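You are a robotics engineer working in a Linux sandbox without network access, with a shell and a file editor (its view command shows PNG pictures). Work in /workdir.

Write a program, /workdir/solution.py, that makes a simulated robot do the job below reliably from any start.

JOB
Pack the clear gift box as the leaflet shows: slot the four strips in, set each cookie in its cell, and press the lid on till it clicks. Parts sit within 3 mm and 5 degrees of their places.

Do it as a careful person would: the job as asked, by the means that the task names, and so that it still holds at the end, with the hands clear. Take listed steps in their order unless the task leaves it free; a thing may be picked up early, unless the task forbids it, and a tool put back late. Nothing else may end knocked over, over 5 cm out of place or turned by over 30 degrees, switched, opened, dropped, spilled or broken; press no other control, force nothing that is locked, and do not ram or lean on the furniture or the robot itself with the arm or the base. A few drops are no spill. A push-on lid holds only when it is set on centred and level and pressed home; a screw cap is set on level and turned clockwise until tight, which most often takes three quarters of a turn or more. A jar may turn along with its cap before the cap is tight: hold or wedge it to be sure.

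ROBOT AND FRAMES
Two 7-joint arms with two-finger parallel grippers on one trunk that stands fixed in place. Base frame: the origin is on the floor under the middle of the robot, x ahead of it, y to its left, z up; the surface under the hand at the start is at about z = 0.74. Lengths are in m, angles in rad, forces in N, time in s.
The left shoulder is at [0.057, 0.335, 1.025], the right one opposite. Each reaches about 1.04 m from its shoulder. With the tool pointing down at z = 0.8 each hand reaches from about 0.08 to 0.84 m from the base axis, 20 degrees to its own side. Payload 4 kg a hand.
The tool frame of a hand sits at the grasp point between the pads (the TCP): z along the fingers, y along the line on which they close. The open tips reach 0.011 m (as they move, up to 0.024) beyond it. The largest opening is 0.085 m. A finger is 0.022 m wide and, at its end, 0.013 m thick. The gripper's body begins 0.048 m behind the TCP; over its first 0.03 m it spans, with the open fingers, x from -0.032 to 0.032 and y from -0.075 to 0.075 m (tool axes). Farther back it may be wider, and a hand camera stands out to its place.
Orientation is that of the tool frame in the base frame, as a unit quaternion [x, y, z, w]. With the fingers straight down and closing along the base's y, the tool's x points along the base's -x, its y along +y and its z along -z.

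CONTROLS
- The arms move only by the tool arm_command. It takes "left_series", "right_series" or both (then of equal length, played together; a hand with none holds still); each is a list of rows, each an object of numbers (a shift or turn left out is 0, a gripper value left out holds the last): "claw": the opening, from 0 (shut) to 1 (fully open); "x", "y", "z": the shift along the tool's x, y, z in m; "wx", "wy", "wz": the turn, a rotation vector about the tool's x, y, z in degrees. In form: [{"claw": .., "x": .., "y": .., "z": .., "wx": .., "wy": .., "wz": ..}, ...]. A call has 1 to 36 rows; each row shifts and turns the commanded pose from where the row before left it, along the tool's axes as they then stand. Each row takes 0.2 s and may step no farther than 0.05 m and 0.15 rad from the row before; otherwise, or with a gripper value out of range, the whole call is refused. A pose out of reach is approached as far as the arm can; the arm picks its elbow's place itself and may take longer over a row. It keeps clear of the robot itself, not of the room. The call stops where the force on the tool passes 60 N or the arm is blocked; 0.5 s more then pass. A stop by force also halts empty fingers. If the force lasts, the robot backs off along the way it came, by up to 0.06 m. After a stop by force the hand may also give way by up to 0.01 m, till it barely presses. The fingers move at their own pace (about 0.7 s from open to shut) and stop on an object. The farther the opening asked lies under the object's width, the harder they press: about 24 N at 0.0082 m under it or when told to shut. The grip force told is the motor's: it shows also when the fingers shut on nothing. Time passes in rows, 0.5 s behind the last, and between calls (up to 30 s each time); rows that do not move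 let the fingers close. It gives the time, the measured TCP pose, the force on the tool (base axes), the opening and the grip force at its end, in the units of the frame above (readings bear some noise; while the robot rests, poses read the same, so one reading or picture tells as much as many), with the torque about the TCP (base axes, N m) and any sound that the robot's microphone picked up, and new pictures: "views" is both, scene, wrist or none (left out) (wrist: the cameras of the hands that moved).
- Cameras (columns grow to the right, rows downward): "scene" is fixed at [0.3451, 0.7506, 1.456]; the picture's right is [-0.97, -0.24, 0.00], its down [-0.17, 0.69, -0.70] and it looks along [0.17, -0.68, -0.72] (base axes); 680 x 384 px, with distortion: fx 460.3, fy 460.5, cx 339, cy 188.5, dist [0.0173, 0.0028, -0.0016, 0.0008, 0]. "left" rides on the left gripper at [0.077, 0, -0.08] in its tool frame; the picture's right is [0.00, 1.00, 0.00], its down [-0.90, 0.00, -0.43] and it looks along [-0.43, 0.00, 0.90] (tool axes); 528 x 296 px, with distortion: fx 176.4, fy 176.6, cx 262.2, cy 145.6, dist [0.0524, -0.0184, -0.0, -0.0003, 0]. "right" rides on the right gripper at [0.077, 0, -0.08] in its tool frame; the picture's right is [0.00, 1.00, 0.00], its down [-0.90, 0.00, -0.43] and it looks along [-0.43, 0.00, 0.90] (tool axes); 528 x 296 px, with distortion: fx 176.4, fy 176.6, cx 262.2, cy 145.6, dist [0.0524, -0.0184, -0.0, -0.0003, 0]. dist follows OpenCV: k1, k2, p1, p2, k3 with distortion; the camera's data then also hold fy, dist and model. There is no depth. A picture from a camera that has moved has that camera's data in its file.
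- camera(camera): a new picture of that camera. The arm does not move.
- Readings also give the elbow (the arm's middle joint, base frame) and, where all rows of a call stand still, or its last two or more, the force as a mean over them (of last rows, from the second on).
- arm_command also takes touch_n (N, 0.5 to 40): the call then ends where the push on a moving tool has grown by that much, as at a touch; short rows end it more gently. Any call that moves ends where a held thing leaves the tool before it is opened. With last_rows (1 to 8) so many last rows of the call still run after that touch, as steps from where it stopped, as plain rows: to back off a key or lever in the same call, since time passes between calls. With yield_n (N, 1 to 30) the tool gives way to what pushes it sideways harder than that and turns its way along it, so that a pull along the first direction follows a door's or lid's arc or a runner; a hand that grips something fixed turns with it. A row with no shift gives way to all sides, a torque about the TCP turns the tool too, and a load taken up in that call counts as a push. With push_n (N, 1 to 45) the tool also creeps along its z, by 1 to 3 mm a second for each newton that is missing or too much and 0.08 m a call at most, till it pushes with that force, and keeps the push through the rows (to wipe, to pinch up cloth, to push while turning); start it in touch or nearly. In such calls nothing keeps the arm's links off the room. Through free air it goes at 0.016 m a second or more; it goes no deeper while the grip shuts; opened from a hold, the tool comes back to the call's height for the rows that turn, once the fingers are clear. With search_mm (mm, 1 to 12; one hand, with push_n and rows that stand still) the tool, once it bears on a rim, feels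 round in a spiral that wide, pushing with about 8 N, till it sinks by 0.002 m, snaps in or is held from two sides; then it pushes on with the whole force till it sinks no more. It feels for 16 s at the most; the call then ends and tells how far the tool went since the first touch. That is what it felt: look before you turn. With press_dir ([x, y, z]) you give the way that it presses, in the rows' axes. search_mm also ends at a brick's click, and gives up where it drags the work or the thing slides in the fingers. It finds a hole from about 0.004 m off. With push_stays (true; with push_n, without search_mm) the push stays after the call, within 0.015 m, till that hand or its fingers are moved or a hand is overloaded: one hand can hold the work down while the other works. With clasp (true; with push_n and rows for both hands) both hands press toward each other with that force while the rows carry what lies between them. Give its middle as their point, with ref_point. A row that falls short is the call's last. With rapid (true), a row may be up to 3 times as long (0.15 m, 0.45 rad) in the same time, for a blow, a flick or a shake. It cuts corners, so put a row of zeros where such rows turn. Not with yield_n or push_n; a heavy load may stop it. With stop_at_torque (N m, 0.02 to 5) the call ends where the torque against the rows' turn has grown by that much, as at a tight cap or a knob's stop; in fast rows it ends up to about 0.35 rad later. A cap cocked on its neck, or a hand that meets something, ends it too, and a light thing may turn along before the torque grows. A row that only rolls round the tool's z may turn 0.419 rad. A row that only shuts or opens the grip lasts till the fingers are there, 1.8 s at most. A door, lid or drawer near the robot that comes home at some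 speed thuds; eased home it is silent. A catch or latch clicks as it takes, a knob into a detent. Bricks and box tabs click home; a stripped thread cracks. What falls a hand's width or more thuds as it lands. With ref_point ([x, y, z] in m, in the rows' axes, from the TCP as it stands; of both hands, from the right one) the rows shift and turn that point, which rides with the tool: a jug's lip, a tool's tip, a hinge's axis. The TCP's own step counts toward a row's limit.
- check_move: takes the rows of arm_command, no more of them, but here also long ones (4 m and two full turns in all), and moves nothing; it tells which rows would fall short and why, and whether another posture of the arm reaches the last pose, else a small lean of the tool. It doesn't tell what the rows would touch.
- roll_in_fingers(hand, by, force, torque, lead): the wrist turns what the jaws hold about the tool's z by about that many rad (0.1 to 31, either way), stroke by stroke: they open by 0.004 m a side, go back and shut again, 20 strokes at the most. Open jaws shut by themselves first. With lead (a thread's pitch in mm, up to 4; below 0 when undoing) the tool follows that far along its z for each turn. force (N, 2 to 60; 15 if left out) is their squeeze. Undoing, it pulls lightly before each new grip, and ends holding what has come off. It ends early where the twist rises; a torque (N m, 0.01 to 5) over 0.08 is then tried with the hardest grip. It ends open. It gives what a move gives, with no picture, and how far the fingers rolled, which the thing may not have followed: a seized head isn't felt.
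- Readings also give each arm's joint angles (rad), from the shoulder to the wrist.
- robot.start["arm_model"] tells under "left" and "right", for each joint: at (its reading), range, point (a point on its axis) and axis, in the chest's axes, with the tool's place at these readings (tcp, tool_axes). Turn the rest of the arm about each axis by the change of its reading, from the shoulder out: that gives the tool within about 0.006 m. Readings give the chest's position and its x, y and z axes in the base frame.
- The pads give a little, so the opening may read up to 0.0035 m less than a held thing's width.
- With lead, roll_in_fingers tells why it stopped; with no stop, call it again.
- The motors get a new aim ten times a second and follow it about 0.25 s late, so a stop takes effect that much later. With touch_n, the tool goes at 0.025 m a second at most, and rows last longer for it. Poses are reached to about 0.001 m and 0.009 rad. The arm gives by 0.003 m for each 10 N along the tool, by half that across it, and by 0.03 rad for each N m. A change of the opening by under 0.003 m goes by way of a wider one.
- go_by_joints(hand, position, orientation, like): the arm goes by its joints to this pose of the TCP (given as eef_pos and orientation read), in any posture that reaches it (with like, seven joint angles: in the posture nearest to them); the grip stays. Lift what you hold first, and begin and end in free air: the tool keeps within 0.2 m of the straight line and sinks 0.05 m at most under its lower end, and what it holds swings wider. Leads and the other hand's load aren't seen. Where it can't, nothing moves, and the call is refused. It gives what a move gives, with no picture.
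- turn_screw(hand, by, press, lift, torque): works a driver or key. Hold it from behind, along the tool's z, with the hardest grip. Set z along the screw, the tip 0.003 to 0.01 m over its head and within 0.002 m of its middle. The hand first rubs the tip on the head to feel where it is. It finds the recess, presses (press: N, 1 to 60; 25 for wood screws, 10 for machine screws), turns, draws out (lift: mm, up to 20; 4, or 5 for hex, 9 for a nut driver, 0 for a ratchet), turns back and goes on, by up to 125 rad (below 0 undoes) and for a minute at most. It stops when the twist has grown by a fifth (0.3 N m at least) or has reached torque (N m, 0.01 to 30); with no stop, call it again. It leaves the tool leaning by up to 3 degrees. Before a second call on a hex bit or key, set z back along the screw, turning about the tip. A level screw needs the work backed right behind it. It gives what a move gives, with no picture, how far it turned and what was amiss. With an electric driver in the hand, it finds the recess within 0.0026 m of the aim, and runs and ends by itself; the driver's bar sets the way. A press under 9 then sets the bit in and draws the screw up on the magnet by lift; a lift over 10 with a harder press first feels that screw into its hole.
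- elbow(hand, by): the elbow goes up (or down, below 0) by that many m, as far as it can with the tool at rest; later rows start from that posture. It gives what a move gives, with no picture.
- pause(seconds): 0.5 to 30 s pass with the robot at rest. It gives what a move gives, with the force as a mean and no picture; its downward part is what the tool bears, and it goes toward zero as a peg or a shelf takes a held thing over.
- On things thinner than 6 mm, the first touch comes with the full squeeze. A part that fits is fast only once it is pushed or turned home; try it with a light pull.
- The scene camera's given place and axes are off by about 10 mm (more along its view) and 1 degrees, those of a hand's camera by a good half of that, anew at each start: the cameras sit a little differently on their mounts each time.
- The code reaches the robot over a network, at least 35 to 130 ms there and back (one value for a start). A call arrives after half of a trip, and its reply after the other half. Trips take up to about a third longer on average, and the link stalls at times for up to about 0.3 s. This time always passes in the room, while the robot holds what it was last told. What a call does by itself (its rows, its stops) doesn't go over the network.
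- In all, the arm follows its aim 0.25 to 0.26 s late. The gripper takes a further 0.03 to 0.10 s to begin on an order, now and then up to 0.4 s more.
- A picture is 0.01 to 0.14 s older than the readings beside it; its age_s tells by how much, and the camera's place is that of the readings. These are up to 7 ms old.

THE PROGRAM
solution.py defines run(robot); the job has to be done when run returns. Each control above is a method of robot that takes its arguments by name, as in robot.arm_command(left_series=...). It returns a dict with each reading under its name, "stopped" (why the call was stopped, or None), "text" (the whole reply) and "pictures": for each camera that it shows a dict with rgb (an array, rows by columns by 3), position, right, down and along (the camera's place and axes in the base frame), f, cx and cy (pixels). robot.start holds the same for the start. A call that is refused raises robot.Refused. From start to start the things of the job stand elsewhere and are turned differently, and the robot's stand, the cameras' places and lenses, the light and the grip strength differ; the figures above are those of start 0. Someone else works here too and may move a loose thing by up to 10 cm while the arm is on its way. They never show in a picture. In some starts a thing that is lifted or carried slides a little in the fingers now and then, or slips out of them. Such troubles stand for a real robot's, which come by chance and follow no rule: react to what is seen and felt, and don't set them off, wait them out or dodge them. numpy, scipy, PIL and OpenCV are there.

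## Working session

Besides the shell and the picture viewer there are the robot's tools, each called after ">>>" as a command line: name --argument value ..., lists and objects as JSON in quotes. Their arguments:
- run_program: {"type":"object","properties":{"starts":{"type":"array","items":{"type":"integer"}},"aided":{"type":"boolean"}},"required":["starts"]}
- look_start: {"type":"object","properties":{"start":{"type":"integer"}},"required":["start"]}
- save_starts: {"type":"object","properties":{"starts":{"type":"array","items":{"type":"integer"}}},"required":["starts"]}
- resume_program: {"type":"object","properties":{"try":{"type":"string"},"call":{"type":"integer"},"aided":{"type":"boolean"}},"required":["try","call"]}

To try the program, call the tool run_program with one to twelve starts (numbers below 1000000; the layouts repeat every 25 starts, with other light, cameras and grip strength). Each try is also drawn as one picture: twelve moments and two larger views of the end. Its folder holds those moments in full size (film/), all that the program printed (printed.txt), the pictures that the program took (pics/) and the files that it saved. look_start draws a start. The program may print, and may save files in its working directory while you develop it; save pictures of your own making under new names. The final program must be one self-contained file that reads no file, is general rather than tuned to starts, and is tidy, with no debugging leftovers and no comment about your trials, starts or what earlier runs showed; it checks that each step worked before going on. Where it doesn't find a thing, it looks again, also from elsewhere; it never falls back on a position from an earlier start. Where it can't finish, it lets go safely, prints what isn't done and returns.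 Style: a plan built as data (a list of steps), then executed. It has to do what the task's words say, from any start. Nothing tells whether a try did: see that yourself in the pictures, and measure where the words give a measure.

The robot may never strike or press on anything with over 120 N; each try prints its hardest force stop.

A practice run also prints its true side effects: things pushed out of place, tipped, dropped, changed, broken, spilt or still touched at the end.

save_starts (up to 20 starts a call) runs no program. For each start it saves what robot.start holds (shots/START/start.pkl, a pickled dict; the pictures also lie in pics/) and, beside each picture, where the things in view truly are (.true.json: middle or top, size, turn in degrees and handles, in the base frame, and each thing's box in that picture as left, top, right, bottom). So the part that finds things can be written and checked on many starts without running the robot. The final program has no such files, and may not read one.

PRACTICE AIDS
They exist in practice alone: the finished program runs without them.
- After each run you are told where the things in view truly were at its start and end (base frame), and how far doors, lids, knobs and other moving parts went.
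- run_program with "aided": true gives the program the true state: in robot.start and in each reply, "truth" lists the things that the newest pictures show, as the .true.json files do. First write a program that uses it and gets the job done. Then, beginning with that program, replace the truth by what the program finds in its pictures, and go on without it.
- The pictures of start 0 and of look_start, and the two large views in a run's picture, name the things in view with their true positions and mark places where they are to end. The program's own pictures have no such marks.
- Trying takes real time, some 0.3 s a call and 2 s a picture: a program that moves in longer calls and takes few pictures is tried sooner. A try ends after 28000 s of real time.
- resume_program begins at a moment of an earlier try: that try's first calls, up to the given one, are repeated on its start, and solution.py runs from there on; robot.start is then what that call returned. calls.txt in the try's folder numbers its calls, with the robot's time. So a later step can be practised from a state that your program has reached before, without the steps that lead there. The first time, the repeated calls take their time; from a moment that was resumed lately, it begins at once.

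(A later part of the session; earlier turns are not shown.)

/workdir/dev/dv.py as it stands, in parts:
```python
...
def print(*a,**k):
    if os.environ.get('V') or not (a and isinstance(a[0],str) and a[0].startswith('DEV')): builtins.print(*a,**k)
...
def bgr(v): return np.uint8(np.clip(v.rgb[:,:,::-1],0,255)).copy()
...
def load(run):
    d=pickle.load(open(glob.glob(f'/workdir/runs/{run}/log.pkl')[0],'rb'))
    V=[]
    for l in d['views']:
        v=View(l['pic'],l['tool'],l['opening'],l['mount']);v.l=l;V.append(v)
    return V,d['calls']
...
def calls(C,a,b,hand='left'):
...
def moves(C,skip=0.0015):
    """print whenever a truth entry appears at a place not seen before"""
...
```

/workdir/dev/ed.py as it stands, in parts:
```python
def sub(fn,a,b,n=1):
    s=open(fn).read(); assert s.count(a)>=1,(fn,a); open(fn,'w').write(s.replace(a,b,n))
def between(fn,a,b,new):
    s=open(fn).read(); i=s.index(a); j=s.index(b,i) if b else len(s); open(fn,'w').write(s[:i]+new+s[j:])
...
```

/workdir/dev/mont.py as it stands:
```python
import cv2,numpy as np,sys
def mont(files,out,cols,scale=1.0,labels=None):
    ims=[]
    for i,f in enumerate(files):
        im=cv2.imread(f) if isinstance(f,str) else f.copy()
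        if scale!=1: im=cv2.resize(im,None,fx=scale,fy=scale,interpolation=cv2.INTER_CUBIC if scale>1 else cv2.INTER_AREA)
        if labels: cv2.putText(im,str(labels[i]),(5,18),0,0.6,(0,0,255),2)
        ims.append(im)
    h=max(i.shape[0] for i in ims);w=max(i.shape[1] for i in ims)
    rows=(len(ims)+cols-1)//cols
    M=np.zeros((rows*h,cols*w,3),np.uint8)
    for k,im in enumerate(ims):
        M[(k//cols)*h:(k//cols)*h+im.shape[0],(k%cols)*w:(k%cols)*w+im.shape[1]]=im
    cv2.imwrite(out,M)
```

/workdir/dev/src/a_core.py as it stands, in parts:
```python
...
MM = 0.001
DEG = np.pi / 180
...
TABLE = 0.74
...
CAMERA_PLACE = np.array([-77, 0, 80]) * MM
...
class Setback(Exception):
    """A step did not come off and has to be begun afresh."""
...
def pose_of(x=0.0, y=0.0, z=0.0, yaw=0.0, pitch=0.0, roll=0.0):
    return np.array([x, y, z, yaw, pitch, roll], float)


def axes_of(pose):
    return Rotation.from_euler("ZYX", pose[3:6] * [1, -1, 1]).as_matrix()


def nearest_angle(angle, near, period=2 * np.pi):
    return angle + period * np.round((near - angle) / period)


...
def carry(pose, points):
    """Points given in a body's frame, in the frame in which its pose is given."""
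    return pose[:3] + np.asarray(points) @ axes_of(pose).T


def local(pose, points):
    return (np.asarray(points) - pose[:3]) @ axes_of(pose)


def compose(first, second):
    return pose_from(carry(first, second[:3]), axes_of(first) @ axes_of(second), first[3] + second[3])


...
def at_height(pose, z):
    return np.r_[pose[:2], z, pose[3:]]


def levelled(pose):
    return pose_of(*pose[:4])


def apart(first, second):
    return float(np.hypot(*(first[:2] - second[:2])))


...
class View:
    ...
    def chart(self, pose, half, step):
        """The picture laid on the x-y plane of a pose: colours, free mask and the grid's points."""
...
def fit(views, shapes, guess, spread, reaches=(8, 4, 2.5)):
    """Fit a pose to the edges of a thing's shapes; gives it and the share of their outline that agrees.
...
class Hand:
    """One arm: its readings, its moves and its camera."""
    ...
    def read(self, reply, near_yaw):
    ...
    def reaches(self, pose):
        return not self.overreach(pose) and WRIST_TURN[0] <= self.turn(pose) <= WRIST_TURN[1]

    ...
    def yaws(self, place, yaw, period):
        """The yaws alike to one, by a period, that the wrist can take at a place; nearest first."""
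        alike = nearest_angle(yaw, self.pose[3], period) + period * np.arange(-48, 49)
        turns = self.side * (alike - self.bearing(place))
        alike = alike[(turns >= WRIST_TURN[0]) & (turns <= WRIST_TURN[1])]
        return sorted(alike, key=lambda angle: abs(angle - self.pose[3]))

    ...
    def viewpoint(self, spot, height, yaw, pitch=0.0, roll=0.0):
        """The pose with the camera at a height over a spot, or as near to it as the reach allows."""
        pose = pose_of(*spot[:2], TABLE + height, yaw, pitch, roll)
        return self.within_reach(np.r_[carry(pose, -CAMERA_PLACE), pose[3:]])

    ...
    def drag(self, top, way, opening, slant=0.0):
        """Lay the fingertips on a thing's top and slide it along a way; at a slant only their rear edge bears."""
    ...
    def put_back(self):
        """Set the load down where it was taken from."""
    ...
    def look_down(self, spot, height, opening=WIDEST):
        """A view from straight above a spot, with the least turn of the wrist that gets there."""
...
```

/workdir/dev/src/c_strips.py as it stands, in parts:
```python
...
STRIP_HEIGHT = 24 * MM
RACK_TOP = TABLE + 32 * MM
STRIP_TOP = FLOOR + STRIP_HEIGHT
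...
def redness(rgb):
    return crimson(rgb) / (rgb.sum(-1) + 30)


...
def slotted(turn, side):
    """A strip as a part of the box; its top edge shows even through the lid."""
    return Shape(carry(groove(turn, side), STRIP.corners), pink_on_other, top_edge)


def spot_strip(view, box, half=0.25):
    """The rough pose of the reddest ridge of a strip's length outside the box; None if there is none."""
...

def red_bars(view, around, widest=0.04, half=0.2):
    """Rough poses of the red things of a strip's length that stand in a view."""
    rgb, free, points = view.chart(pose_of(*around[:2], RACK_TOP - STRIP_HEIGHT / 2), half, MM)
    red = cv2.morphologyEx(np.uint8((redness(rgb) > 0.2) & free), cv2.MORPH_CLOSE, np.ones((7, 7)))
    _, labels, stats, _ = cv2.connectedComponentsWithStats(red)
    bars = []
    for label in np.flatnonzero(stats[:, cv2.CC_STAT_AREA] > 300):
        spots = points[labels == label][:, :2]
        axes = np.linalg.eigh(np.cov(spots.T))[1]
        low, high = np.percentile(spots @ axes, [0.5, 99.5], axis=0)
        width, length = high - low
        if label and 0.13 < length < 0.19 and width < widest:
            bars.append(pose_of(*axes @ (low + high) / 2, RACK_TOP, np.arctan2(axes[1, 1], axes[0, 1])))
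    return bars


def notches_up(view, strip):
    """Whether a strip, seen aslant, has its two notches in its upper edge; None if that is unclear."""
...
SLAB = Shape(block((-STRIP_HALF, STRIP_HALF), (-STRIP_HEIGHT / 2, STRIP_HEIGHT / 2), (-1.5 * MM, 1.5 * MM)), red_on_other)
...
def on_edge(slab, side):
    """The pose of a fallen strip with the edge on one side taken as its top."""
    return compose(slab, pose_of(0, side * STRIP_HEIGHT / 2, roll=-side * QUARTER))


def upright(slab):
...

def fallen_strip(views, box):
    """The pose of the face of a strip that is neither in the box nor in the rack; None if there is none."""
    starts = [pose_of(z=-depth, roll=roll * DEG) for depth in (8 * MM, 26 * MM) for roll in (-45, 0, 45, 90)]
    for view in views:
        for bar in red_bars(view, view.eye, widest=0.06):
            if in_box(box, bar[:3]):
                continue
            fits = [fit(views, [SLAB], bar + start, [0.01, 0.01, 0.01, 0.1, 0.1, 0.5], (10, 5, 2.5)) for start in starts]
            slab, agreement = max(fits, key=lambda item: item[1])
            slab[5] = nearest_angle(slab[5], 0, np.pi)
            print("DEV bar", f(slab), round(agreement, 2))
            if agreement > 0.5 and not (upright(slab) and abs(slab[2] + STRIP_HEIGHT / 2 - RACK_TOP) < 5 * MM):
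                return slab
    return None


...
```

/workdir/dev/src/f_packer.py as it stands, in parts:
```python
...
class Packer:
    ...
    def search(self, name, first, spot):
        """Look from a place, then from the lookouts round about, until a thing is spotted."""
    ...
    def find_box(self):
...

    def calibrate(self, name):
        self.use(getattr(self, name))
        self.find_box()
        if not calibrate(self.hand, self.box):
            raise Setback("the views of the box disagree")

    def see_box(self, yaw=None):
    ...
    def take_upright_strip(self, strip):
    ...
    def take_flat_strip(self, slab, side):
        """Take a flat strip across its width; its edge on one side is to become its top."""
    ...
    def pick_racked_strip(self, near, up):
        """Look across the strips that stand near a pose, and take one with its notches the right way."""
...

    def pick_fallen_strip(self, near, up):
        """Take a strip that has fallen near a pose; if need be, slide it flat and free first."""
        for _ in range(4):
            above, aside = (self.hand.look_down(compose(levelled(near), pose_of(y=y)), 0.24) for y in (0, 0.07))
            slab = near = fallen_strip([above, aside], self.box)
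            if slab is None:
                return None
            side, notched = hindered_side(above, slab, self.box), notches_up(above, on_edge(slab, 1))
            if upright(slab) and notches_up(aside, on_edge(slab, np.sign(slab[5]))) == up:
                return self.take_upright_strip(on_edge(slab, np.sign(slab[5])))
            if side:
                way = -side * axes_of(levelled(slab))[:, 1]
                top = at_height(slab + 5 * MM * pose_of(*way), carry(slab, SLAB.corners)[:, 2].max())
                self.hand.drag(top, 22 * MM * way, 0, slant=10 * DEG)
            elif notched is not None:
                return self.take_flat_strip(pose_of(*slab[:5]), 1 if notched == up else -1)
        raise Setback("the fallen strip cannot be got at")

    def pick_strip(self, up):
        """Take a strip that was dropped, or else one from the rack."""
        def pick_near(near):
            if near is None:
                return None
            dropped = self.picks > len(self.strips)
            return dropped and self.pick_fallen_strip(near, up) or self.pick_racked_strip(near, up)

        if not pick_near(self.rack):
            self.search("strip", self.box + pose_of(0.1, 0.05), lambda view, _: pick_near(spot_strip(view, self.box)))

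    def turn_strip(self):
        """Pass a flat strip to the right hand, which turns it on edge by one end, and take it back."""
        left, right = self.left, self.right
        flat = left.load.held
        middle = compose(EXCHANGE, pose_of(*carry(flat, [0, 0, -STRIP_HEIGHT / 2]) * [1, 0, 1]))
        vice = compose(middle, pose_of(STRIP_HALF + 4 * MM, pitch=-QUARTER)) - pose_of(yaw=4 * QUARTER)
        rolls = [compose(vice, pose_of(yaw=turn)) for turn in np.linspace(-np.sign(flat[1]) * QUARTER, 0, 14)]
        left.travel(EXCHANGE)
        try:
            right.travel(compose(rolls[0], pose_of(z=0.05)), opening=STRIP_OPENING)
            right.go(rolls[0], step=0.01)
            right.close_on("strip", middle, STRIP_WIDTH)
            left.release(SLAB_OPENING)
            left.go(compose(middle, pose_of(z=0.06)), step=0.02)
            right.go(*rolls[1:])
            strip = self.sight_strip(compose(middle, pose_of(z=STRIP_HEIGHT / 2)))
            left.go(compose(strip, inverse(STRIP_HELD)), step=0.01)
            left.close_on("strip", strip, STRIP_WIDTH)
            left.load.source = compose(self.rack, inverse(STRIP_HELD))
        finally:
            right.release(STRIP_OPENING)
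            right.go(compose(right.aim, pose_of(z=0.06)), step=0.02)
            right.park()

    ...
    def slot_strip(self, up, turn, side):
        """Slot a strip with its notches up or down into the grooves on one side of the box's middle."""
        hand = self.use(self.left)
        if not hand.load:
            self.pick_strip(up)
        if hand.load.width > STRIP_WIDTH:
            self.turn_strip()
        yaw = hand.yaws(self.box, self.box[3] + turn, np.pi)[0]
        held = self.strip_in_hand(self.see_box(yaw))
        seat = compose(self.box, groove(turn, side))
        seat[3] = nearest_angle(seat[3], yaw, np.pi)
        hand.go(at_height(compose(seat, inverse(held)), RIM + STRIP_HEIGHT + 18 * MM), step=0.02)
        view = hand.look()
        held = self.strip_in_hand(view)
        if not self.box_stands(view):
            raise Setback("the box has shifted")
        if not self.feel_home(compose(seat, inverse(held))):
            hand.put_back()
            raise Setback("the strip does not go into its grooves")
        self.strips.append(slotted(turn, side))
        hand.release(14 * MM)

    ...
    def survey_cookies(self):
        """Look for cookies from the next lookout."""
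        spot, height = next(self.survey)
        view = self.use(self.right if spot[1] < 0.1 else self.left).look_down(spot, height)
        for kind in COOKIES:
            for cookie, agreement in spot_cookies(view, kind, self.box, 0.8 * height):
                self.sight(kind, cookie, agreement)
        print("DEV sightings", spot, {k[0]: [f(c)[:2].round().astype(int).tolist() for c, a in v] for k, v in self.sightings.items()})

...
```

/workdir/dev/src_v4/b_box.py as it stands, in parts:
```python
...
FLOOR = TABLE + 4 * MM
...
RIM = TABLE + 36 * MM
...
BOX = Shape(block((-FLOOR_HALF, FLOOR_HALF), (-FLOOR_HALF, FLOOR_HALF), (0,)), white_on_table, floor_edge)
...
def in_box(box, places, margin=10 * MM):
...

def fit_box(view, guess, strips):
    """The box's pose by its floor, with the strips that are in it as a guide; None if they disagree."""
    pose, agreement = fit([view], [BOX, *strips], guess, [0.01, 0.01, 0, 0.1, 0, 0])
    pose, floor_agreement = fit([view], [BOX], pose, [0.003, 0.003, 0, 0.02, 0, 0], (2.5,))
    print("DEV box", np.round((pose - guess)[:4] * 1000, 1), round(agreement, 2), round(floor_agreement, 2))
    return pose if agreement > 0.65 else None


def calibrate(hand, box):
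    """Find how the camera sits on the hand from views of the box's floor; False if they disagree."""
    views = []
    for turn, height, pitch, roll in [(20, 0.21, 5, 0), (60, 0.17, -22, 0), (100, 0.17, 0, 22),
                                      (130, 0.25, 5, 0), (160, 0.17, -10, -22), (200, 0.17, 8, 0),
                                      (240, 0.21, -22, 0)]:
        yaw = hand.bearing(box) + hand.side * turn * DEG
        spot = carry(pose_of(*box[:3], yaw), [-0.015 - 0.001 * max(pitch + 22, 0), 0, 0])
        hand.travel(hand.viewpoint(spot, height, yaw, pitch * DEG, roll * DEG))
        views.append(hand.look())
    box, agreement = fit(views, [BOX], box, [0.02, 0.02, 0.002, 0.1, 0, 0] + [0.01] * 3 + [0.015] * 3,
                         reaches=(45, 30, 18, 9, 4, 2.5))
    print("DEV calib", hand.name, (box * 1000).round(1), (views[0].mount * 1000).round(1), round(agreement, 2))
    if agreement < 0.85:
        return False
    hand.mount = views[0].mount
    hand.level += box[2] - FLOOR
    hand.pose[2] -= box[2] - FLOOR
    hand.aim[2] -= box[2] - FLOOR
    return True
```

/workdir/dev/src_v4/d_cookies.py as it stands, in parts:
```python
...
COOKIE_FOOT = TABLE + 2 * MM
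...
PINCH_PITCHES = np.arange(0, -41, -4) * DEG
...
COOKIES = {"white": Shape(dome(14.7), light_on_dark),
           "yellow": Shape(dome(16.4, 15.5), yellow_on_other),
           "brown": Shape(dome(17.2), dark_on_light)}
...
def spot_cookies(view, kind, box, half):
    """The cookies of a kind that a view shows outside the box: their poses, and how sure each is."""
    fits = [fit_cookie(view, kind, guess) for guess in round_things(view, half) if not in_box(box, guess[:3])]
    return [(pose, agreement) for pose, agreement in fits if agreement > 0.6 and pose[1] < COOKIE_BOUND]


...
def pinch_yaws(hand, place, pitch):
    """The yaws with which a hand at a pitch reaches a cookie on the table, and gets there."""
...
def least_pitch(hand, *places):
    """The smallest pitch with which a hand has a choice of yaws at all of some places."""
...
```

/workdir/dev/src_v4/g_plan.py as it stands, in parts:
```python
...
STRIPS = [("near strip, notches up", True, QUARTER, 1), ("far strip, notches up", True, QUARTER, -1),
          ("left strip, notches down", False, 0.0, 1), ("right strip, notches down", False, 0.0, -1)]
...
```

View /workdir/runs/028_start78/film.png

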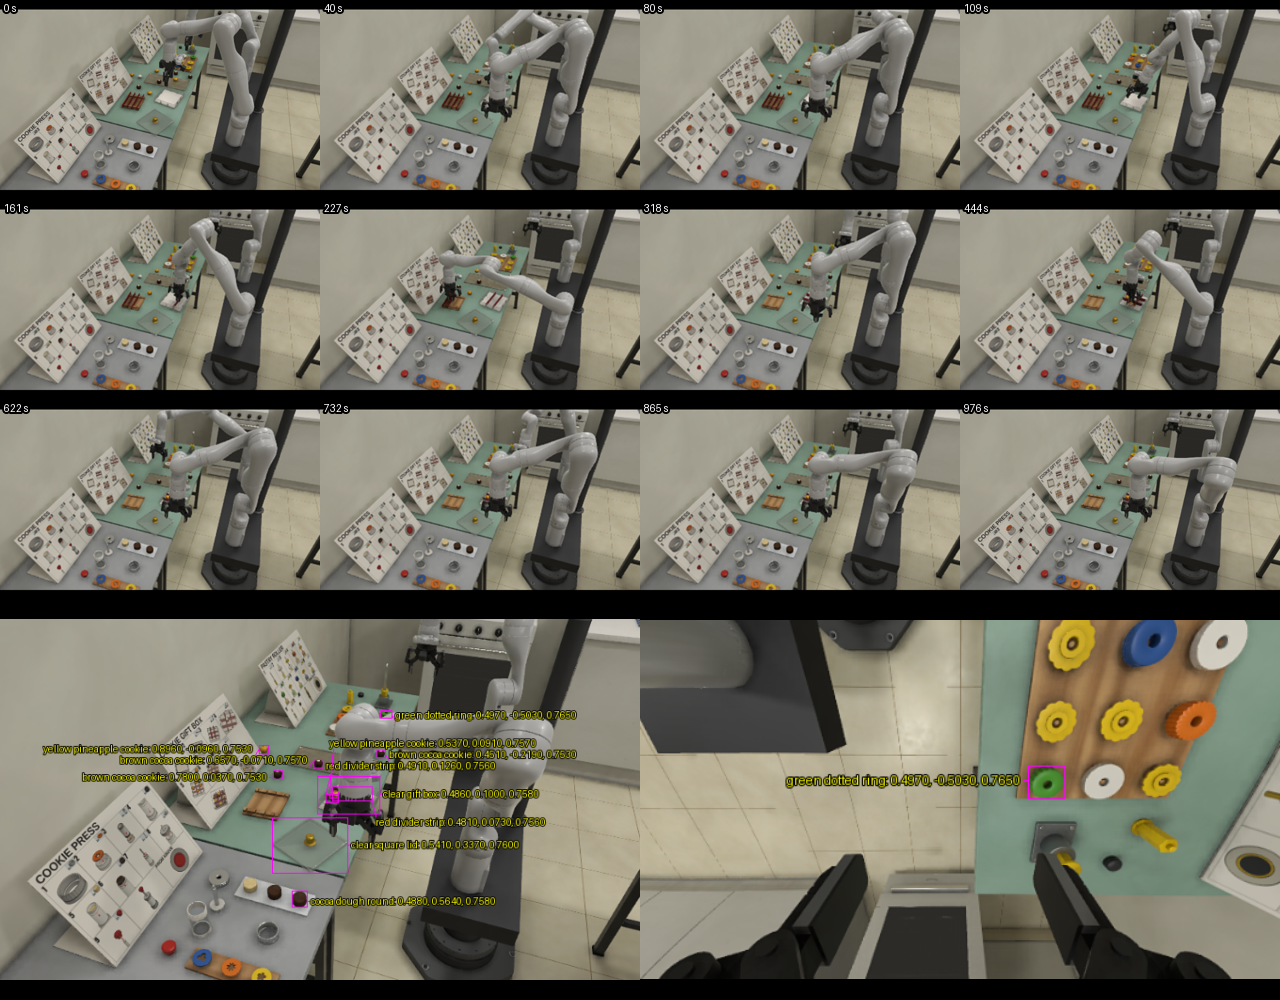

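```bash
cd /workdir/dev; cat > t10.py <<'E'
from dv import *
V,C=load('028_start78')
class R: start=C[5][2]
for name in ('left','right'):
    h=Hand(R,name)
    c=pose_of(0.896,-0.096,COOKIE_FOOT)
    print(name,least_pitch(h,c)/DEG,[(round(p/DEG),len(pinch_yaws(h,c,p))) for p in PINCH_PITCHES])
    for height in (0.2,0.24):
        poses=[h.viewpoint(c,height,yaw,pitch*DEG) for pitch in (-10,-20,-30) for yaw in h.yaws(c,h.pose[3],15*DEG)]
        poses=[p for p in poses if h.reaches(p)]
        p=min(poses,key=lambda pose: round(apart(carry(pose, CAMERA_PLACE), c), 3));print(f(p),carry(p,CAMERA_PLACE))
ims=[]
for v in V:
    if v.l['n'] in (141,143,145,229):
        print(v.l['n'],v.eye,[(f(c)[:2],round(a,2)) for c,a in spot_cookies(v,'yellow',pose_of(0.486,0.1),0.3)])
        ims.append(bgr(v))
cv2.imwrite('/tmp/a.png',np.vstack([np.hstack(ims[:2]),np.hstack(ims[2:4])]))
E
V=1 python t10.py; ls ../shots | wc -l; python - <<'E'
import json,glob
import numpy as np
P=[]
for f in glob.glob('/workdir/shots/*/pics/*.true.json')+glob.glob('/workdir/shots/*/*.true.json'):
    d=json.load(open(f))
    L=d if isinstance(d,list) else d.get('things',d)
    for t in L:
        if 'cookie' in t['name'] and 'press' not in t['name']: P.append(t['centre'][:2])
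P=np.unique(np.round(P,2),axis=0);print(len(P));print(P[np.argsort(-P[:,0])][:12].tolist());print(P[np.argsort(P[:,0])][:8].tolist());print(P[np.argsort(P[:,1])][:8].tolist(),P[np.argsort(-P[:,1])][:8].tolist())
E
```

```text
left -inf [(0, 0), (-4, 0), (-8, 0), (-12, 0), (-16, 0), (-20, 0), (-24, 0), (-28, 0), (-32, 0), (-36, 0), (-40, 0)]
[835.3 -63.8 832.2 150.  -30.    0. ] [ 0.8585 -0.0772  0.94  ]
[830.9 -61.6 872.2 150.  -30.    0. ] [ 0.854  -0.0749  0.98  ]
right -32.0 [(0, 0), (-4, 0), (-8, 0), (-12, 0), (-16, 0), (-20, 0), (-24, 0), (-28, 0), (-32, 7), (-36, 9), (-40, 11)]
[ 877.1 -114.9  832.2 -135.   -30.     0. ] [ 0.896 -0.096  0.94 ]
[ 872.9 -109.3  872.2 -150.   -30.     0. ] [ 0.896 -0.096  0.98 ]
141 [ 0.6457 -0.0187  1.033 ] [(array([ 548.4, -138.5]), np.float64(0.9)), (array([676.4,  76.9]), np.float64(1.0)), (array([ 725.7, -210.9]), np.float64(0.81)), (array([891.4, -93.7]), np.float64(0.76))]
143 [ 0.8282 -0.0953  0.9321] [(array([ 729.7, -213.1]), np.float64(0.93)), (array([894.5, -95.6]), np.float64(0.98))]
145 [ 0.8666 -0.1094  0.9021] [(array([ 730.1, -214.2]), np.float64(0.67)), (array([895.4, -96.2]), np.float64(1.0))]
229 [ 0.7253 -0.1178  0.9729] [(array([892.3, -95.6]), np.float64(0.74))]
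40
171
[[0.83, -0.09], [0.83, -0.21], [0.82, -0.1], [0.81, -0.22], [0.81, 0.05], [0.8, 0.16], [0.79, -0.09], [0.79, -0.22], [0.79, 0.0], [0.79, 0.09], [0.78, -0.12], [0.77, -0.22]]
[[0.26, -0.26], [0.26, -0.09], [0.27, -0.21], [0.28, -0.08], [0.32, -0.29], [0.32, -0.28], [0.33, -0.33], [0.33, -0.14]]
[[0.52, -0.34], [0.33, -0.33], [0.51, -0.33], [0.65, -0.33], [0.64, -0.33], [0.74, -0.33], [0.4, -0.32], [0.51, -0.3]] [[0.68, 0.17], [0.8, 0.16], [0.73, 0.15], [0.68, 0.13], [0.65, 0.1], [0.74, 0.1], [0.62, 0.09], [0.56, 0.09]]
```

View /tmp/a.png

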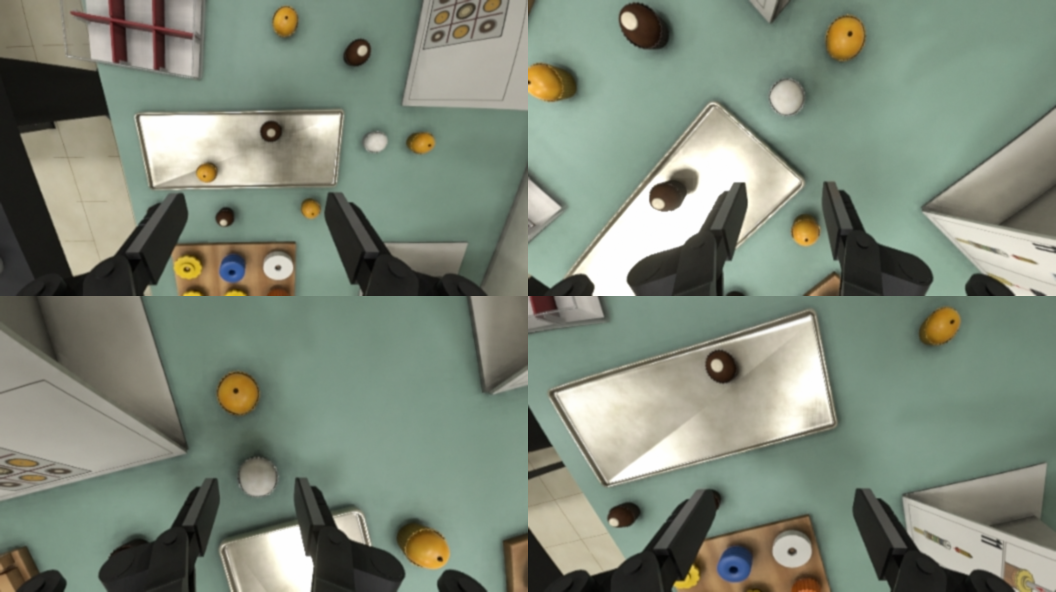

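```bash
cd /workdir/runs; sed -n '7,200p' 028_start41/dev.txt | grep -v " entry \| bar " | cut -c1-150 | head -90; cd ../dev; cat > t10.py <<'E'
from dv import *
V,C=load('028_start41')
moves(C)
E
python t10.py
```

```text
 39 done measure the left camera on the box
 45 strip [663.4 232.5 772.   78.6  -0.    0. ] 0.98
 47 grip strip [ 0.1  0.1 -9.  -0.  -0.  -0. ] 0.0027 [0.3 0.4 0.1]
 50 box [6.  1.8 0.  6.9] 0.99 0.99
 50 held [ 0.3  0.1 -9.  -0.1 -0.   0. ] 0.93
 52 held [ 0.2  0.1 -9.  -0.1 -0.   0. ] 0.95
 52 stands [-0.1  0.1  0. ] 0.97
 55 home [-0.4 -0.3 -0.1 -0.1 -0.   0.2] [0.2 0.6 0.8]
 57 done slot in the near strip, notches up
 59 pressed 0.3 [-0.5  0.2  1.1]
 59 done press down the near strip, notches up
 63 strip [695.4 226.  772.   78.7  -0.    0. ] 0.99
 65 grip strip [ 0.2  0.2 -9.3 -0.   0.  -0. ] 0.0028 [-0.2  0.2 -0.3]
 68 box [-0.2 -0.1  0.  -0.5] 0.95 0.96
 68 held [ 0.6  0.1 -9.3 -0.1 -0.   0. ] 0.93
 70 held [ 0.6  0.1 -9.3 -0.1 -0.   0. ] 0.93
 70 stands [-0.   1.9  0. ] 1.0
 73 home [ 0.2 -0.  -0.2 -0.1 -0.2 -0. ] [0.3 0.4 1.2]
 75 done slot in the far strip, notches up
 77 pressed 0.3 [0.1 0.3 1.3]
 77 done press down the far strip, notches up
 81 strip [727.8 219.7 772.   78.7  -0.    0. ] 0.99
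 83 grip strip [-0.   0.1 -9.   0.  -0.  -0. ] 0.0029 [ 0.  -0.2  0.2]
 85 slot in the left strip, notches down: the left arm was stopped: stopped in row 13 (left hand): the held thing left the tool; the commanded pose is
 90 room [0.19 0.  ]
 92 slide [ 12.2 -18.3] -7.4 False
 97 room [0.22 0.  ]
 99 slide [ 12.2 -18.3] -7.6 False
104 room [0.23 0.  ]
106 slide [ 12.2 -18.3] -7.0 False
111 room [0.22 0.  ]
113 slide [ 12.2 -18.3] -5.9 False
114 slot in the left strip, notches down: the fallen strip cannot be got at
120 room [0.21 0.  ]
122 slide [ 12.2 -18.3] -6.8 False
127 room [0.21 0.  ]
129 slide [ 12.2 -18.3] -5.3 False
134 room [0.22 0.  ]
136 slide [ 12.2 -18.3] -5.6 False
141 room [0.22 0.  ]
143 slide [ 12.2 -18.3] -6.3 False
144 slot in the left strip, notches down: the fallen strip cannot be got at
150 room [0.21 0.  ]
152 slide [ 12.2 -18.3] -6.9 False
157 room [0.22 0.  ]
159 slide [ 12.2 -18.3] -6.9 False
164 room [0.22 0.  ]
166 slide [ 12.2 -18.3] -6.7 False
171 room [0.22 0.  ]
173 slide [ 12.2 -18.3] -5.2 False
174 slot in the left strip, notches down: the fallen strip cannot be got at
180 room [0.21 0.  ]
182 slide [ 12.2 -18.3] -6.7 False
191 strip [760.  213.2 772.   78.6  -0.    0. ] 0.99
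193 grip strip [-0.2  0.  -9.3  0.  -0.   0. ] 0.0028 [ 0.   0.5 -0.1]
196 box [ 0.5 -0.1  0.  -0.9] 0.98 0.97
196 held [-0.4  0.1 -9.3 -0.1 -0.  -0. ] 0.88
198 held [-0.4  0.1 -9.3 -0.  -0.  -0. ] 0.81
198 stands [ 0.  -0.1 -0. ] 0.9
219 home [ 2.3 -0.8 21.2  0.   0.2  0.1] [-0.6 -0.1  1. ]
225 slot in the left strip, notches down: the strip does not go into its grooves
226 Not done: slot in the left strip, notches down; press down the left strip, notches down; slot in the right strip, notches down; press down the rig
11 clear gift b [0.518, 0.152, 0.758] 174.0 0 | 48 red divider  [0.664, 0.233, 0.814] -101.0 0 | 49 red divider  [0.516, 0.183, 0.849] -96.0 0 | 51 red divider  [0.491, 0.155, 0.797] -96.0 0 | 53 red divider  [0.491, 0.155, 0.8] -96.0 0 | 54 red divider  [0.491, 0.155, 0.783] -96.0 0 | 55 red divider  [0.491, 0.155, 0.756] -96.0 0 | 66 red divider  [0.696, 0.226, 0.814] -101.0 0 | 67 red divider  [0.521, 0.184, 0.849] -96.0 0 | 69 red divider  [0.544, 0.15, 0.797] -96.0 0 | 71 red divider  [0.545, 0.15, 0.8] -96.0 0 | 72 red divider  [0.544, 0.15, 0.783] -96.0 0 | 73 red divider  [0.545, 0.149, 0.756] -96.0 0 | 84 red divider  [0.728, 0.22, 0.815] -101.0 180 | 85 red divider  [0.627, 0.185, 0.77] -146.0 101 | 194 red divider  [0.76, 0.213, 0.813] -101.0 180 | 195 red divider  [0.549, 0.149, 0.848] 174.0 180 | 197 red divider  [0.521, 0.179, 0.796] 174.0 180 | 199 red divider  [0.521, 0.179, 0.798] 174.0 180 | 200 red divider  [0.631, 0.184, 0.777] -147.0 90 | 200 red divider  [0.522, 0.178, 0.791] 174.0 180 | 201 red divider  [0.63, 0.184, 0.772] -147.0 96 | 201 red divider  [0.521, 0.178, 0.794] 174.0 180 | 203 red divider  [0.632, 0.184, 0.771] -147.0 98 | 203 red divider  [0.523, 0.179, 0.794] 174.0 180 | 204 red divider  [0.633, 0.184, 0.777] -147.0 90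 | 208 clear gift b [0.52, 0.152, 0.758] 174.0 0 | 208 red divider  [0.493, 0.155, 0.756] -96.0 0 | 208 red divider  [0.613, 0.192, 0.782] -128.0 69 | 209 red divider  [0.615, 0.192, 0.776] -129.0 96 | 210 red divider  [0.495, 0.155, 0.756] -96.0 0 | 210 red divider  [0.548, 0.149, 0.756] -96.0 0 | 210 red divider  [0.611, 0.193, 0.786] -118.0 49 | 210 red divider  [0.522, 0.178, 0.788] 174.0 180 | 211 red divider  [0.609, 0.195, 0.777] -122.0 91 | 211 red divider  [0.52, 0.178, 0.791] 174.0 180 | 212 red divider  [0.593, 0.188, 0.773] -121.0 67 | 212 red divider  [0.52, 0.179, 0.788] 174.0 180 | 218 red divider  [0.581, 0.185, 0.766] -109.0 93 | 218 red divider  [0.523, 0.178, 0.782] 174.0 180 | 219 red divider  [0.524, 0.178, 0.777] 174.0 180 | 220 red divider  [0.579, 0.184, 0.766] -109.0 93 | 222 red divider  [0.76, 0.213, 0.79] -102.0 180 | 
```

```bash
cd /workdir/dev; cat > t10.py <<'E'
from dv import *
V,C=load('028_start41')
ims=[bgr(v) for v in V if v.l['n'] in (88,90,196,198)]
print([v.l['n'] for v in V if 80<v.l['n']<100])
calls(C,83,93)
cv2.imwrite('/tmp/a.png',cv2.resize(np.vstack([np.hstack(ims[:2]),np.hstack(ims[2:4])]),None,fx=1.5,fy=1.5,interpolation=cv2.INTER_CUBIC))
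E
python t10.py; sed -n '7,200p' ../runs/028_start41/dev.txt | grep " bar " | head -8; grep -l "left the tool\|not between" ../runs/*/printed.txt | wc -l;  grep -H "left the tool\|not between" ../runs/0[01]*/printed.txt ../runs/02[0-48]*/printed.txt | cut -c1-190
```

```text
[81, 88, 90, 95, 97]
83 arm_command 1 t 185.8 p [728.1 219.7 780.5] asked [0. 0. 0.] err [0. 0. 0.] [0. 0. 0.] F [0.0, -0.2, 0.2] [0.0, 0.02, 0.01] 0.0029 
84 arm_command 9 t 188.1 p [727.9 220.3 834.9] asked [ 0.1 -0.1 54. ] err [-0.3  0.7  0.4] [-0.18 -0.15  0.  ] F [0.3, -0.4, -0.4] [0.0, -0.01, 0.01] 0.0029 
85 arm_command 18 t 191.2 p [558.8 152.1 868.4] asked [-178.4  -70.7   34.8] err [ 9.3  2.5 -1.3] [-0.33 -0.08  3.69] F [0.7, 0.6, 0.1] [0.03, 0.01, -0.03] 0.0 stopped in row 13 (left hand): the held 
86 arm_command 1 t 192.2 p [558.7 152.1 867.2] asked [0. 0. 0.] err [-0.1  0.  -1.2] [0. 0. 0.] F [-0.8, 0.3, 0.0] [0.01, -0.01, 0.02] 0.0099 
87 arm_command 19 t 196.8 p [730.  281.7 887.1] asked [171.6 129.5  19. ] err [-0.3  0.1  0.9] [0.18 0.05 0.21] F [-0.3, -0.2, 0.2] [0.01, -0.05, 0.0] 0.0854 
88 camera
89 arm_command 8 t 199.1 p [661.3 296.  887.4] asked [-68.8  13.5   0.2] err [0.1 0.8 0.1] [ 0.1  -0.04  0.22] F [-0.2, -0.4, -0.2] [0.0, -0.01, -0.01] 0.0854 
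90 camera
91 arm_command 15 t 204.1 p [627.8 184.1 827.6] asked [ -32.8 -111.4  -59.5] err [-0.7 -0.5 -0.3] [ 0.05  0.02 -0.17] F [0.0, 0.3, -0.5] [0.0, 0.0, 0.02] 0.0002 
92 arm_command 24 t 209.4 p [627.6 184.5 809. ] asked [  0.1   0.1 -17.7] err [-0.3  0.3 -0.9] [0.03 0.   0.02] F [-0.5, 1.2, 0.1] [0.02, 0.0, -0.02] 0.0002 
93 arm_command 10 t 212.0 p [627.3 184.6 814.8] asked [ 0. -0.  6.] err [-0.3  0.1 -0.2] [0. 0. 0.] F [-0.1, -0.9, -0.3] [0.02, 0.01, 0.02] 0.0002 
 90 bar [ 627.5  184.9  770.7 -146.2   14.2  -12.1] 0.97
 97 bar [ 627.   184.7  770.9 -146.2   13.9  -19. ] 0.98
104 bar [ 626.6  184.6  770.3 -146.2   13.8   -8.8] 0.97
111 bar [ 626.8  184.8  770.8 -146.2   13.8  -10.2] 0.98
120 bar [ 627.   184.6  770.5 -146.2   13.4   -2.4] 0.97
127 bar [761.3 212.7 758.8  78.8   0.3  89.1] 0.88
127 bar [ 627.1  184.6  771.1 -146.2   14.   -19.4] 0.98
134 bar [ 626.9  184.6  770.7 -146.2   13.7  -11.4] 0.98
8
../runs/008_start0/printed.txt:left go [0.622 0.092 0.784] e [ 4.  -0.8  6.5] deg [ 0.24 -0.89  0.32] stopped in row 5 (left hand): the held thing left the tool; the commanded pose is now th
../runs/022_start29/printed.txt:109 slot in the left strip, notches down: the left arm was stopped: stopped in row 8 (left hand): the held thing left the tool; the commanded pose is now 
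../runs/022_start32/printed.txt:102 slot in the right strip, notches down: the left arm was stopped: stopped in row 8 (left hand): the held thing left the tool; the commanded pose is now
../runs/024_start43/printed.txt:84 slot in the left strip, notches down: the left arm was stopped: stopped in row 8 (left hand): the held thing left the tool; the commanded pose is now 
../runs/024_start47/printed.txt:66 slot in the far strip, notches up: the left arm was stopped: stopped in row 7 (left hand): the held thing left the tool; the commanded pose is now the
../runs/028_start41/printed.txt:85 slot in the left strip, notches down: the left arm was stopped: stopped in row 13 (left hand): the held thing left the tool; the commanded pose is now
```

View /tmp/a.png

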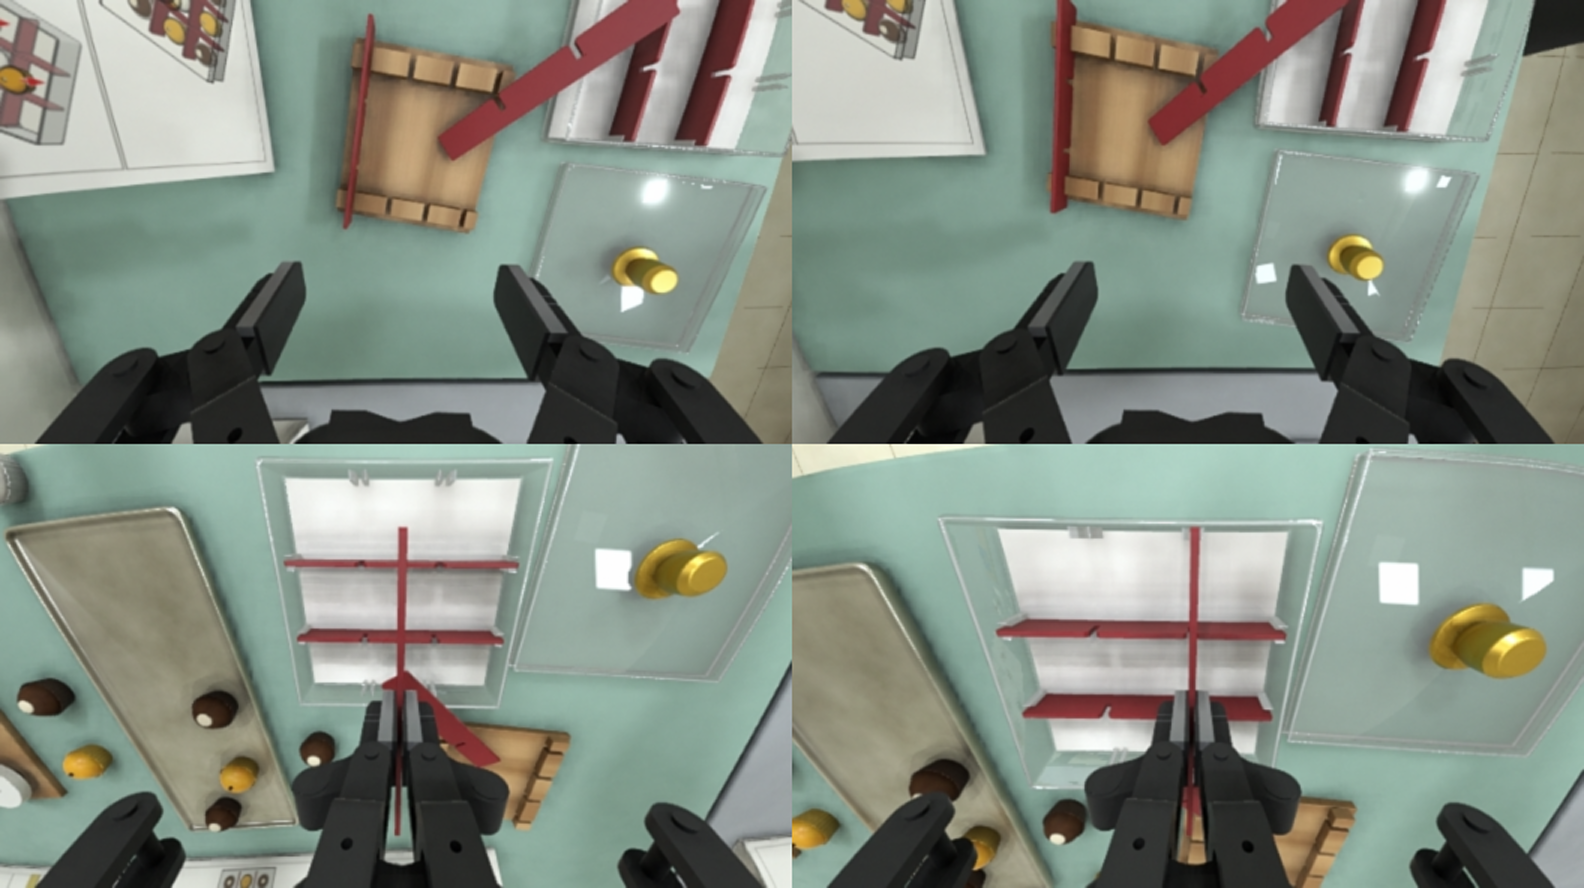

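```bash
cd /workdir/dev; cat drop.py; cat sm.sh; cat ed.py; cat ev.py; cp -r src src_v5
```

```text
# ---- development: let each strip fall once, stop after the strips
PLAN = PLAN[:11]
_take, _dropped = Hand.take, set()
_slot = Packer.pick_strip
def _pick(self, up):
    _slot(self, up)
    k = len(self.strips)
    if k not in _dropped:
        _dropped.add(k)
        rng = np.random.default_rng(int(self.box[0] * 1e6) + k)
        hand = self.hand
        sign = rng.choice([-1, 1])
        hand.go(compose(hand.aim, pose_of(rng.normal() * 2 * MM, sign * rng.uniform(2, 9) * MM, roll=rng.normal() * 2 * DEG, yaw=rng.normal() * 1.5 * DEG)))
        hand.grip(10 * MM)
        hand.command([{}] * 3, hand.pose[3])
        raise Setback("dropped")
Packer.pick_strip = _pick
#!/bin/bash
# summary of strip recovery
for d in "$@"; do echo "== $d"; grep -E "bar|room|slide|slot in.*:|pressed" ../runs/$d/dev.txt | sed 's/  */ /g; s/slot in the.*, notches [a-z]*://; s/pressed \([-0-9.]*\).*/PRESSED \1/' | awk '!/ bar / || ($0 !~ /(7(5[6-9]|6[0-3])[.0-9]*) [-0-9.]+ [-0-9.]+ -?8[0-9]/)' | cut -c1-60 | tr '\n' '|' | cut -c1-1500; echo; done
def sub(fn,a,b,n=1):
    s=open(fn).read(); assert s.count(a)>=1,(fn,a); open(fn,'w').write(s.replace(a,b,n))
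def between(fn,a,b,new):
    s=open(fn).read(); i=s.index(a); j=s.index(b,i) if b else len(s); open(fn,'w').write(s[:i]+new+s[j:])
A,B,C,D,L,P,G=('src/'+n+'.py' for n in 'a_core b_box c_strips d_cookies e_lid f_packer g_plan'.split())
from dv import *
def errors(T):
    B=[t for t in T if 'gift box' in t['name']]
    if not B: return None
    box=pose_of(*B[0]['centre'],B[0]['yaw']*DEG); out={}
    for t in T:
        p=local(box,np.array(t['centre']))
        if abs(p[:2]).max()>0.085: continue
        if 'cookie' in t['name'] and 'tray' not in t['name']:
            out.setdefault('c',[]).append(float(round(np.linalg.norm(p[:2]-np.round(p[:2]/CELL)*CELL)*1000,1))); out.setdefault('tilt',[]).append(t['tilt'])
        if 'strip' in t['name']: out.setdefault('s',[]).append(float(round((abs(p[:2]).max()-GROOVE)*1000,1)))
        if 'lid' in t['name']: out['lid']=(p*1000).round(1).tolist(),t['tilt']
    out['tilt']=max(out.get('tilt',[0]))
    return out
if __name__=='__main__':
  for run in sys.argv[1:]:
    V,C=load(run)
    T=[r['truth'] for n,k,r in C if r.get('truth')]
    print(run,errors(T[-1]) if T else None)
```

```bash
cd /workdir/dev; cat > e1.py <<'E'
from ed import *
between(B,'def fit_box','def calibrate','''def fit_box(view, guess, strips):
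    """The box's pose by its floor, with the strips that are in it as a guide; None if they disagree."""
    fits = [fit([view], [BOX, *strips], guess, [0.01, 0.01, 0, 0.1, 0, 0], reaches) for reaches in ((8, 4, 2.5), (30, 15, 6, 2.5))]
    pose, agreement = max(fits, key=lambda item: item[1])
    pose = fit([view], [BOX], pose, [0.003, 0.003, 0, 0.02, 0, 0], (2.5,))[0]
    print("DEV box", np.round((pose - guess)[:4] * 1000, 1), [round(item[1], 2) for item in fits], round(agreement, 2))
    return pose if agreement > 0.7 else None


''')
sub(B,'''from views of the box's floor; False if they disagree."""''','''from views of the box's floor; gives the box's true pose."""''')
sub(B,'''    if agreement < 0.85:
        return False
''','''    if agreement < 0.85:
        raise Setback("the views of the box disagree")
''')
sub(B,'''    hand.aim[2] -= box[2] - FLOOR
    return True''','''    hand.aim[2] -= box[2] - FLOOR
    return at_height(box, FLOOR)''')
sub(P,'''        if not calibrate(self.hand, self.box):
            raise Setback("the views of the box disagree")
''','''        self.box = calibrate(self.hand, self.box)
''')
sub(P,'''            hand.put_back()
            raise Setback("the strip does not go''','''            hand.put_back()
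            self.find_box()
            raise Setback("the strip does not go''')
E
python e1.py; cat > t10.py <<'E'
from dv import *
rng=np.random.default_rng(0)
res=[]
for run in ['028_start89','028_start43','028_start80','028_start81','028_start98','028_start99']:
    V,C=load(run)
    L=open(f'/workdir/runs/{run}/dev.txt').read().splitlines()
    cal=[l for l in L if 'calib left' in l][0];b=np.array(cal.split('[')[1].split(']')[0].split(),float)/1000
    done=[int(l.split()[0]) for l in L if 'done slot' in l]
    for v in [v for v in V if 'see_box' in v.l['where'][-2:]][:7]:
        strips=[slotted(t,s) for (_,_,t,s),n in zip(STRIPS,done) if n<v.l['n']]
        ref=fit_box(v,at_height(b,FLOOR),strips)
        if ref is None: print(run,v.l['n'],'none');continue
        for k in range(8):
            g=ref+pose_of(*rng.uniform(-14,14,2)*MM,0,rng.uniform(-4,4)*DEG)
            t=time.time();p=fit_box(v,g,strips);t=time.time()-t
            res.append((len(strips),'none' if p is None else 'ok' if apart(p,ref)<MM else 'WRONG'))
            if res[-1][1]=='WRONG': print(run,v.l['n'],f(p-ref)[[0,1,3]],f(g-ref)[[0,1,3]],fit([v],[BOX,*strips],p,[0.003,0.003,0,0.02,0,0],(2.5,))[1])
from collections import Counter
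print(sorted(Counter(res).items()),t)
E
python t10.py
```

```text
[((0, 'ok'), 80), ((1, 'ok'), 40), ((2, 'ok'), 40), ((3, 'ok'), 40), ((4, 'ok'), 120)] 0.3026914596557617
```

```bash
cd /workdir/dev; cat > t10.py <<'E'
from dv import *
n=0
for run in sorted(glob.glob('/workdir/runs/02[2348]_start*')):
    run=run.split('/')[-1]
    try: V,C=load(run)
    except Exception as e: continue
    T=[t for _,_,r in C for t in (r.get('truth') or [])]
    ck=[(t['name'].split()[0],np.array(t['centre'])) for t in T if 'cookie' in t['name'] and 'tray' not in t['name'] and 'press' not in t['name']]
    bx=[t for t in T if 'gift box' in t['name']]
    if not bx or not ck: continue
    box=pose_of(*bx[-1]['centre'],bx[-1]['yaw']*DEG)
    seen=set()
    for v in V:
        if 'survey_cookies' in v.l['where']:
            key=tuple(np.round(v.eye,1))
            if key in seen: continue
            seen.add(key);n+=1
            for kind in COOKIES:
                for c,a in spot_cookies(v,kind,box,0.3):
                    if min([apart(c,p) for k,p in ck if k==kind],default=1)>0.02: print(run,v.l['n'],v.eye.round(2),kind,f(c)[:2],round(apart(c,v.eye),2),round(a,2))
print(n)
E
time python t10.py
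```

```text
022_start26 126 [ 0.64 -0.02  1.04] white [742.4 -72.5] 0.11 0.61
024_start45 122 [ 0.64 -0.02  1.03] white [ 792.9 -113.4] 0.18 0.64
024_start49 261 [0.68 0.14 1.04] yellow [492.  277.8] 0.23 0.62
028_start78 214 [0.68 0.14 1.04] white [909.7  85.5] 0.24 0.62
145
real	6m32.940s
user	6m29.286s
sys	0m3.012s
```

```bash
cd /workdir/dev; cat > e1.py <<'E'
from ed import *
sub(P,"spot_cookies(view, kind, self.box, 0.8 * height)","spot_cookies(view, kind, self.box, 0.27)")
sub(D,"agreement > 0.6 and pose[1]","agreement > 0.65 and pose[1]")
between(C,'def red_bars','    _, labels','''def red_bars(view, around, thinnest=1, widest=40):
    """Rough poses of the red things of a strip's length whose width in millimetres is within bounds."""
    rgb, free, points = view.chart(pose_of(*around[:2], RACK_TOP - STRIP_HEIGHT / 2), 0.2, MM)
    red = cv2.morphologyEx(np.uint8((redness(rgb) > 0.2) & free), cv2.MORPH_CLOSE, np.ones((7, 7)))
    red = cv2.morphologyEx(red, cv2.MORPH_OPEN, cv2.getStructuringElement(cv2.MORPH_ELLIPSE, (thinnest, thinnest)))
''')
sub(C,"width < widest:","width < widest * MM:")
between(C,'def fallen_strip',None,'''def is_slotted(bar, box, strips):
    for strip in strips:
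        if abs(local(bar, carry(box, strip.corners))[:, 1]).max() < 9 * MM:
            return True
    return False


def fallen_strip(views, box, strips):
    """The pose of the face of a strip that is neither in its grooves nor in the rack; None if there is none."""
    starts = [pose_of(z=-depth, roll=roll * DEG) for depth in (4 * MM, 24 * MM) for roll in (-45, 0, 45, 90)]
    for thinnest, view in product((15, 1), views):
        for bar in red_bars(view, view.eye, thinnest, 60):
            if is_slotted(bar, box, strips):
                continue
            fits = [fit(views, [SLAB], bar + start, [0.01, 0.01, 0.01, 0.1, 0.1, 0.5], (10, 5, 2.5)) for start in starts]
            slab, agreement = max(fits, key=lambda item: item[1])
            slab[5] = nearest_angle(slab[5], 0, np.pi)
            print("DEV bar", f(slab), round(agreement, 2))
            racked = upright(slab) and abs(slab[2] + STRIP_HEIGHT / 2 - RACK_TOP) < 5 * MM and not in_box(box, slab[:3])
            if agreement > 0.5 and not racked:
                return slab
    return None


def hindered_side(view, slab, box):
    """The side on which a fallen strip leans or leaves no room for a finger; 0 if it lies flat and free."""
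    rgb, _, points = view.chart(levelled(slab), 32 * MM, 2 * MM)
    inside, near = in_box(box, points, -4 * MM), in_box(box, points, 5 * MM)
    blocked = (near & ~inside & (slab[2] < RIM - 2 * MM)
               | (redness(rgb) > 0.18) & (slab[2] < STRIP_TOP - 2 * MM)
               | (redness(rgb) > -0.03) & ~near & (slab[2] < TABLE + 12 * MM))
    right, left = blocked[10:23, 1:9].mean(), blocked[10:23, -9:-1].mean()
    print("DEV room", np.round([right, left], 2))
    if abs(slab[5]) > 25 * DEG:
        return np.sign(left - right + np.sin(2 * slab[5]))
    return np.sign(left - right) * (max(left, right) > 0.1)


''')
between(P,'    def pick_fallen_strip','    def turn_strip','''    def pick_fallen_strip(self, near, up):
        """Take a strip that has fallen near a pose; if need be, slide it flat and free first."""
        for _ in range(4):
            above, aside = (self.hand.look_down(compose(levelled(near), pose_of(y=y)), 0.24) for y in (0, 0.07))
            slab = fallen_strip([above, aside], self.box, self.strips)
            if slab is None:
                return None
            far, near = apart(slab, above.eye) > 0.04, slab
            if far:
                continue
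            side, notched = hindered_side(above, slab, self.box), notches_up(above, on_edge(slab, 1))
            if upright(slab) and notches_up(aside, on_edge(slab, np.sign(slab[5]))) in (up, None):
                return self.take_upright_strip(on_edge(slab, np.sign(slab[5])))
            if side:
                way = -side * axes_of(levelled(slab))[:, 1]
                top = slab + pose_of(*5 * MM * way[:2], carry(pose_of(roll=slab[5]), SLAB.corners)[:, 2].max())
                self.hand.drag(top, 22 * MM * way, 0, slant=10 * DEG)
            elif notched is not None:
                return self.take_flat_strip(pose_of(*slab[:5]), 1 if notched == up else -1)
        raise Setback("the fallen strip cannot be got at")

    def pick_strip(self, up):
        """Take the strip that was dropped on the way from the rack to the box, or else one from the rack."""
        def pick_near(near):
            if near is None:
                return None
            return self.dropped and self.pick_fallen_strip(near, up) or self.pick_racked_strip(near, up)

        if self.dropped:
            for place in np.linspace(self.rack[:2], self.box[:2], 4):
                if self.pick_fallen_strip(np.r_[place, self.rack[2:]], up):
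                    return
        if self.rack is None or not self.pick_racked_strip(self.rack, up):
            self.search("strip", self.box + pose_of(0.1, 0.05), lambda view, _: pick_near(spot_strip(view, self.box)))

''')
E
python e1.py; grep -n "picks\|self.rack" src/*.py
```

```text
src/f_packer.py:21:        self.rack = None
src/f_packer.py:22:        self.picks = 0
src/f_packer.py:101:        self.rack = self.sight_strip(hand.facing(pose_of(*strip[:5])))
src/f_packer.py:102:        self.picks += 1
src/f_packer.py:103:        hand.take("strip", self.rack, STRIP_WIDTH, hand.leaning(compose(self.rack, inverse(STRIP_HELD))))
src/f_packer.py:157:            for place in np.linspace(self.rack[:2], self.box[:2], 4):
src/f_packer.py:158:                if self.pick_fallen_strip(np.r_[place, self.rack[2:]], up):
src/f_packer.py:160:        if self.rack is None or not self.pick_racked_strip(self.rack, up):
src/f_packer.py:181:            left.load.source = compose(self.rack, inverse(STRIP_HELD))
```

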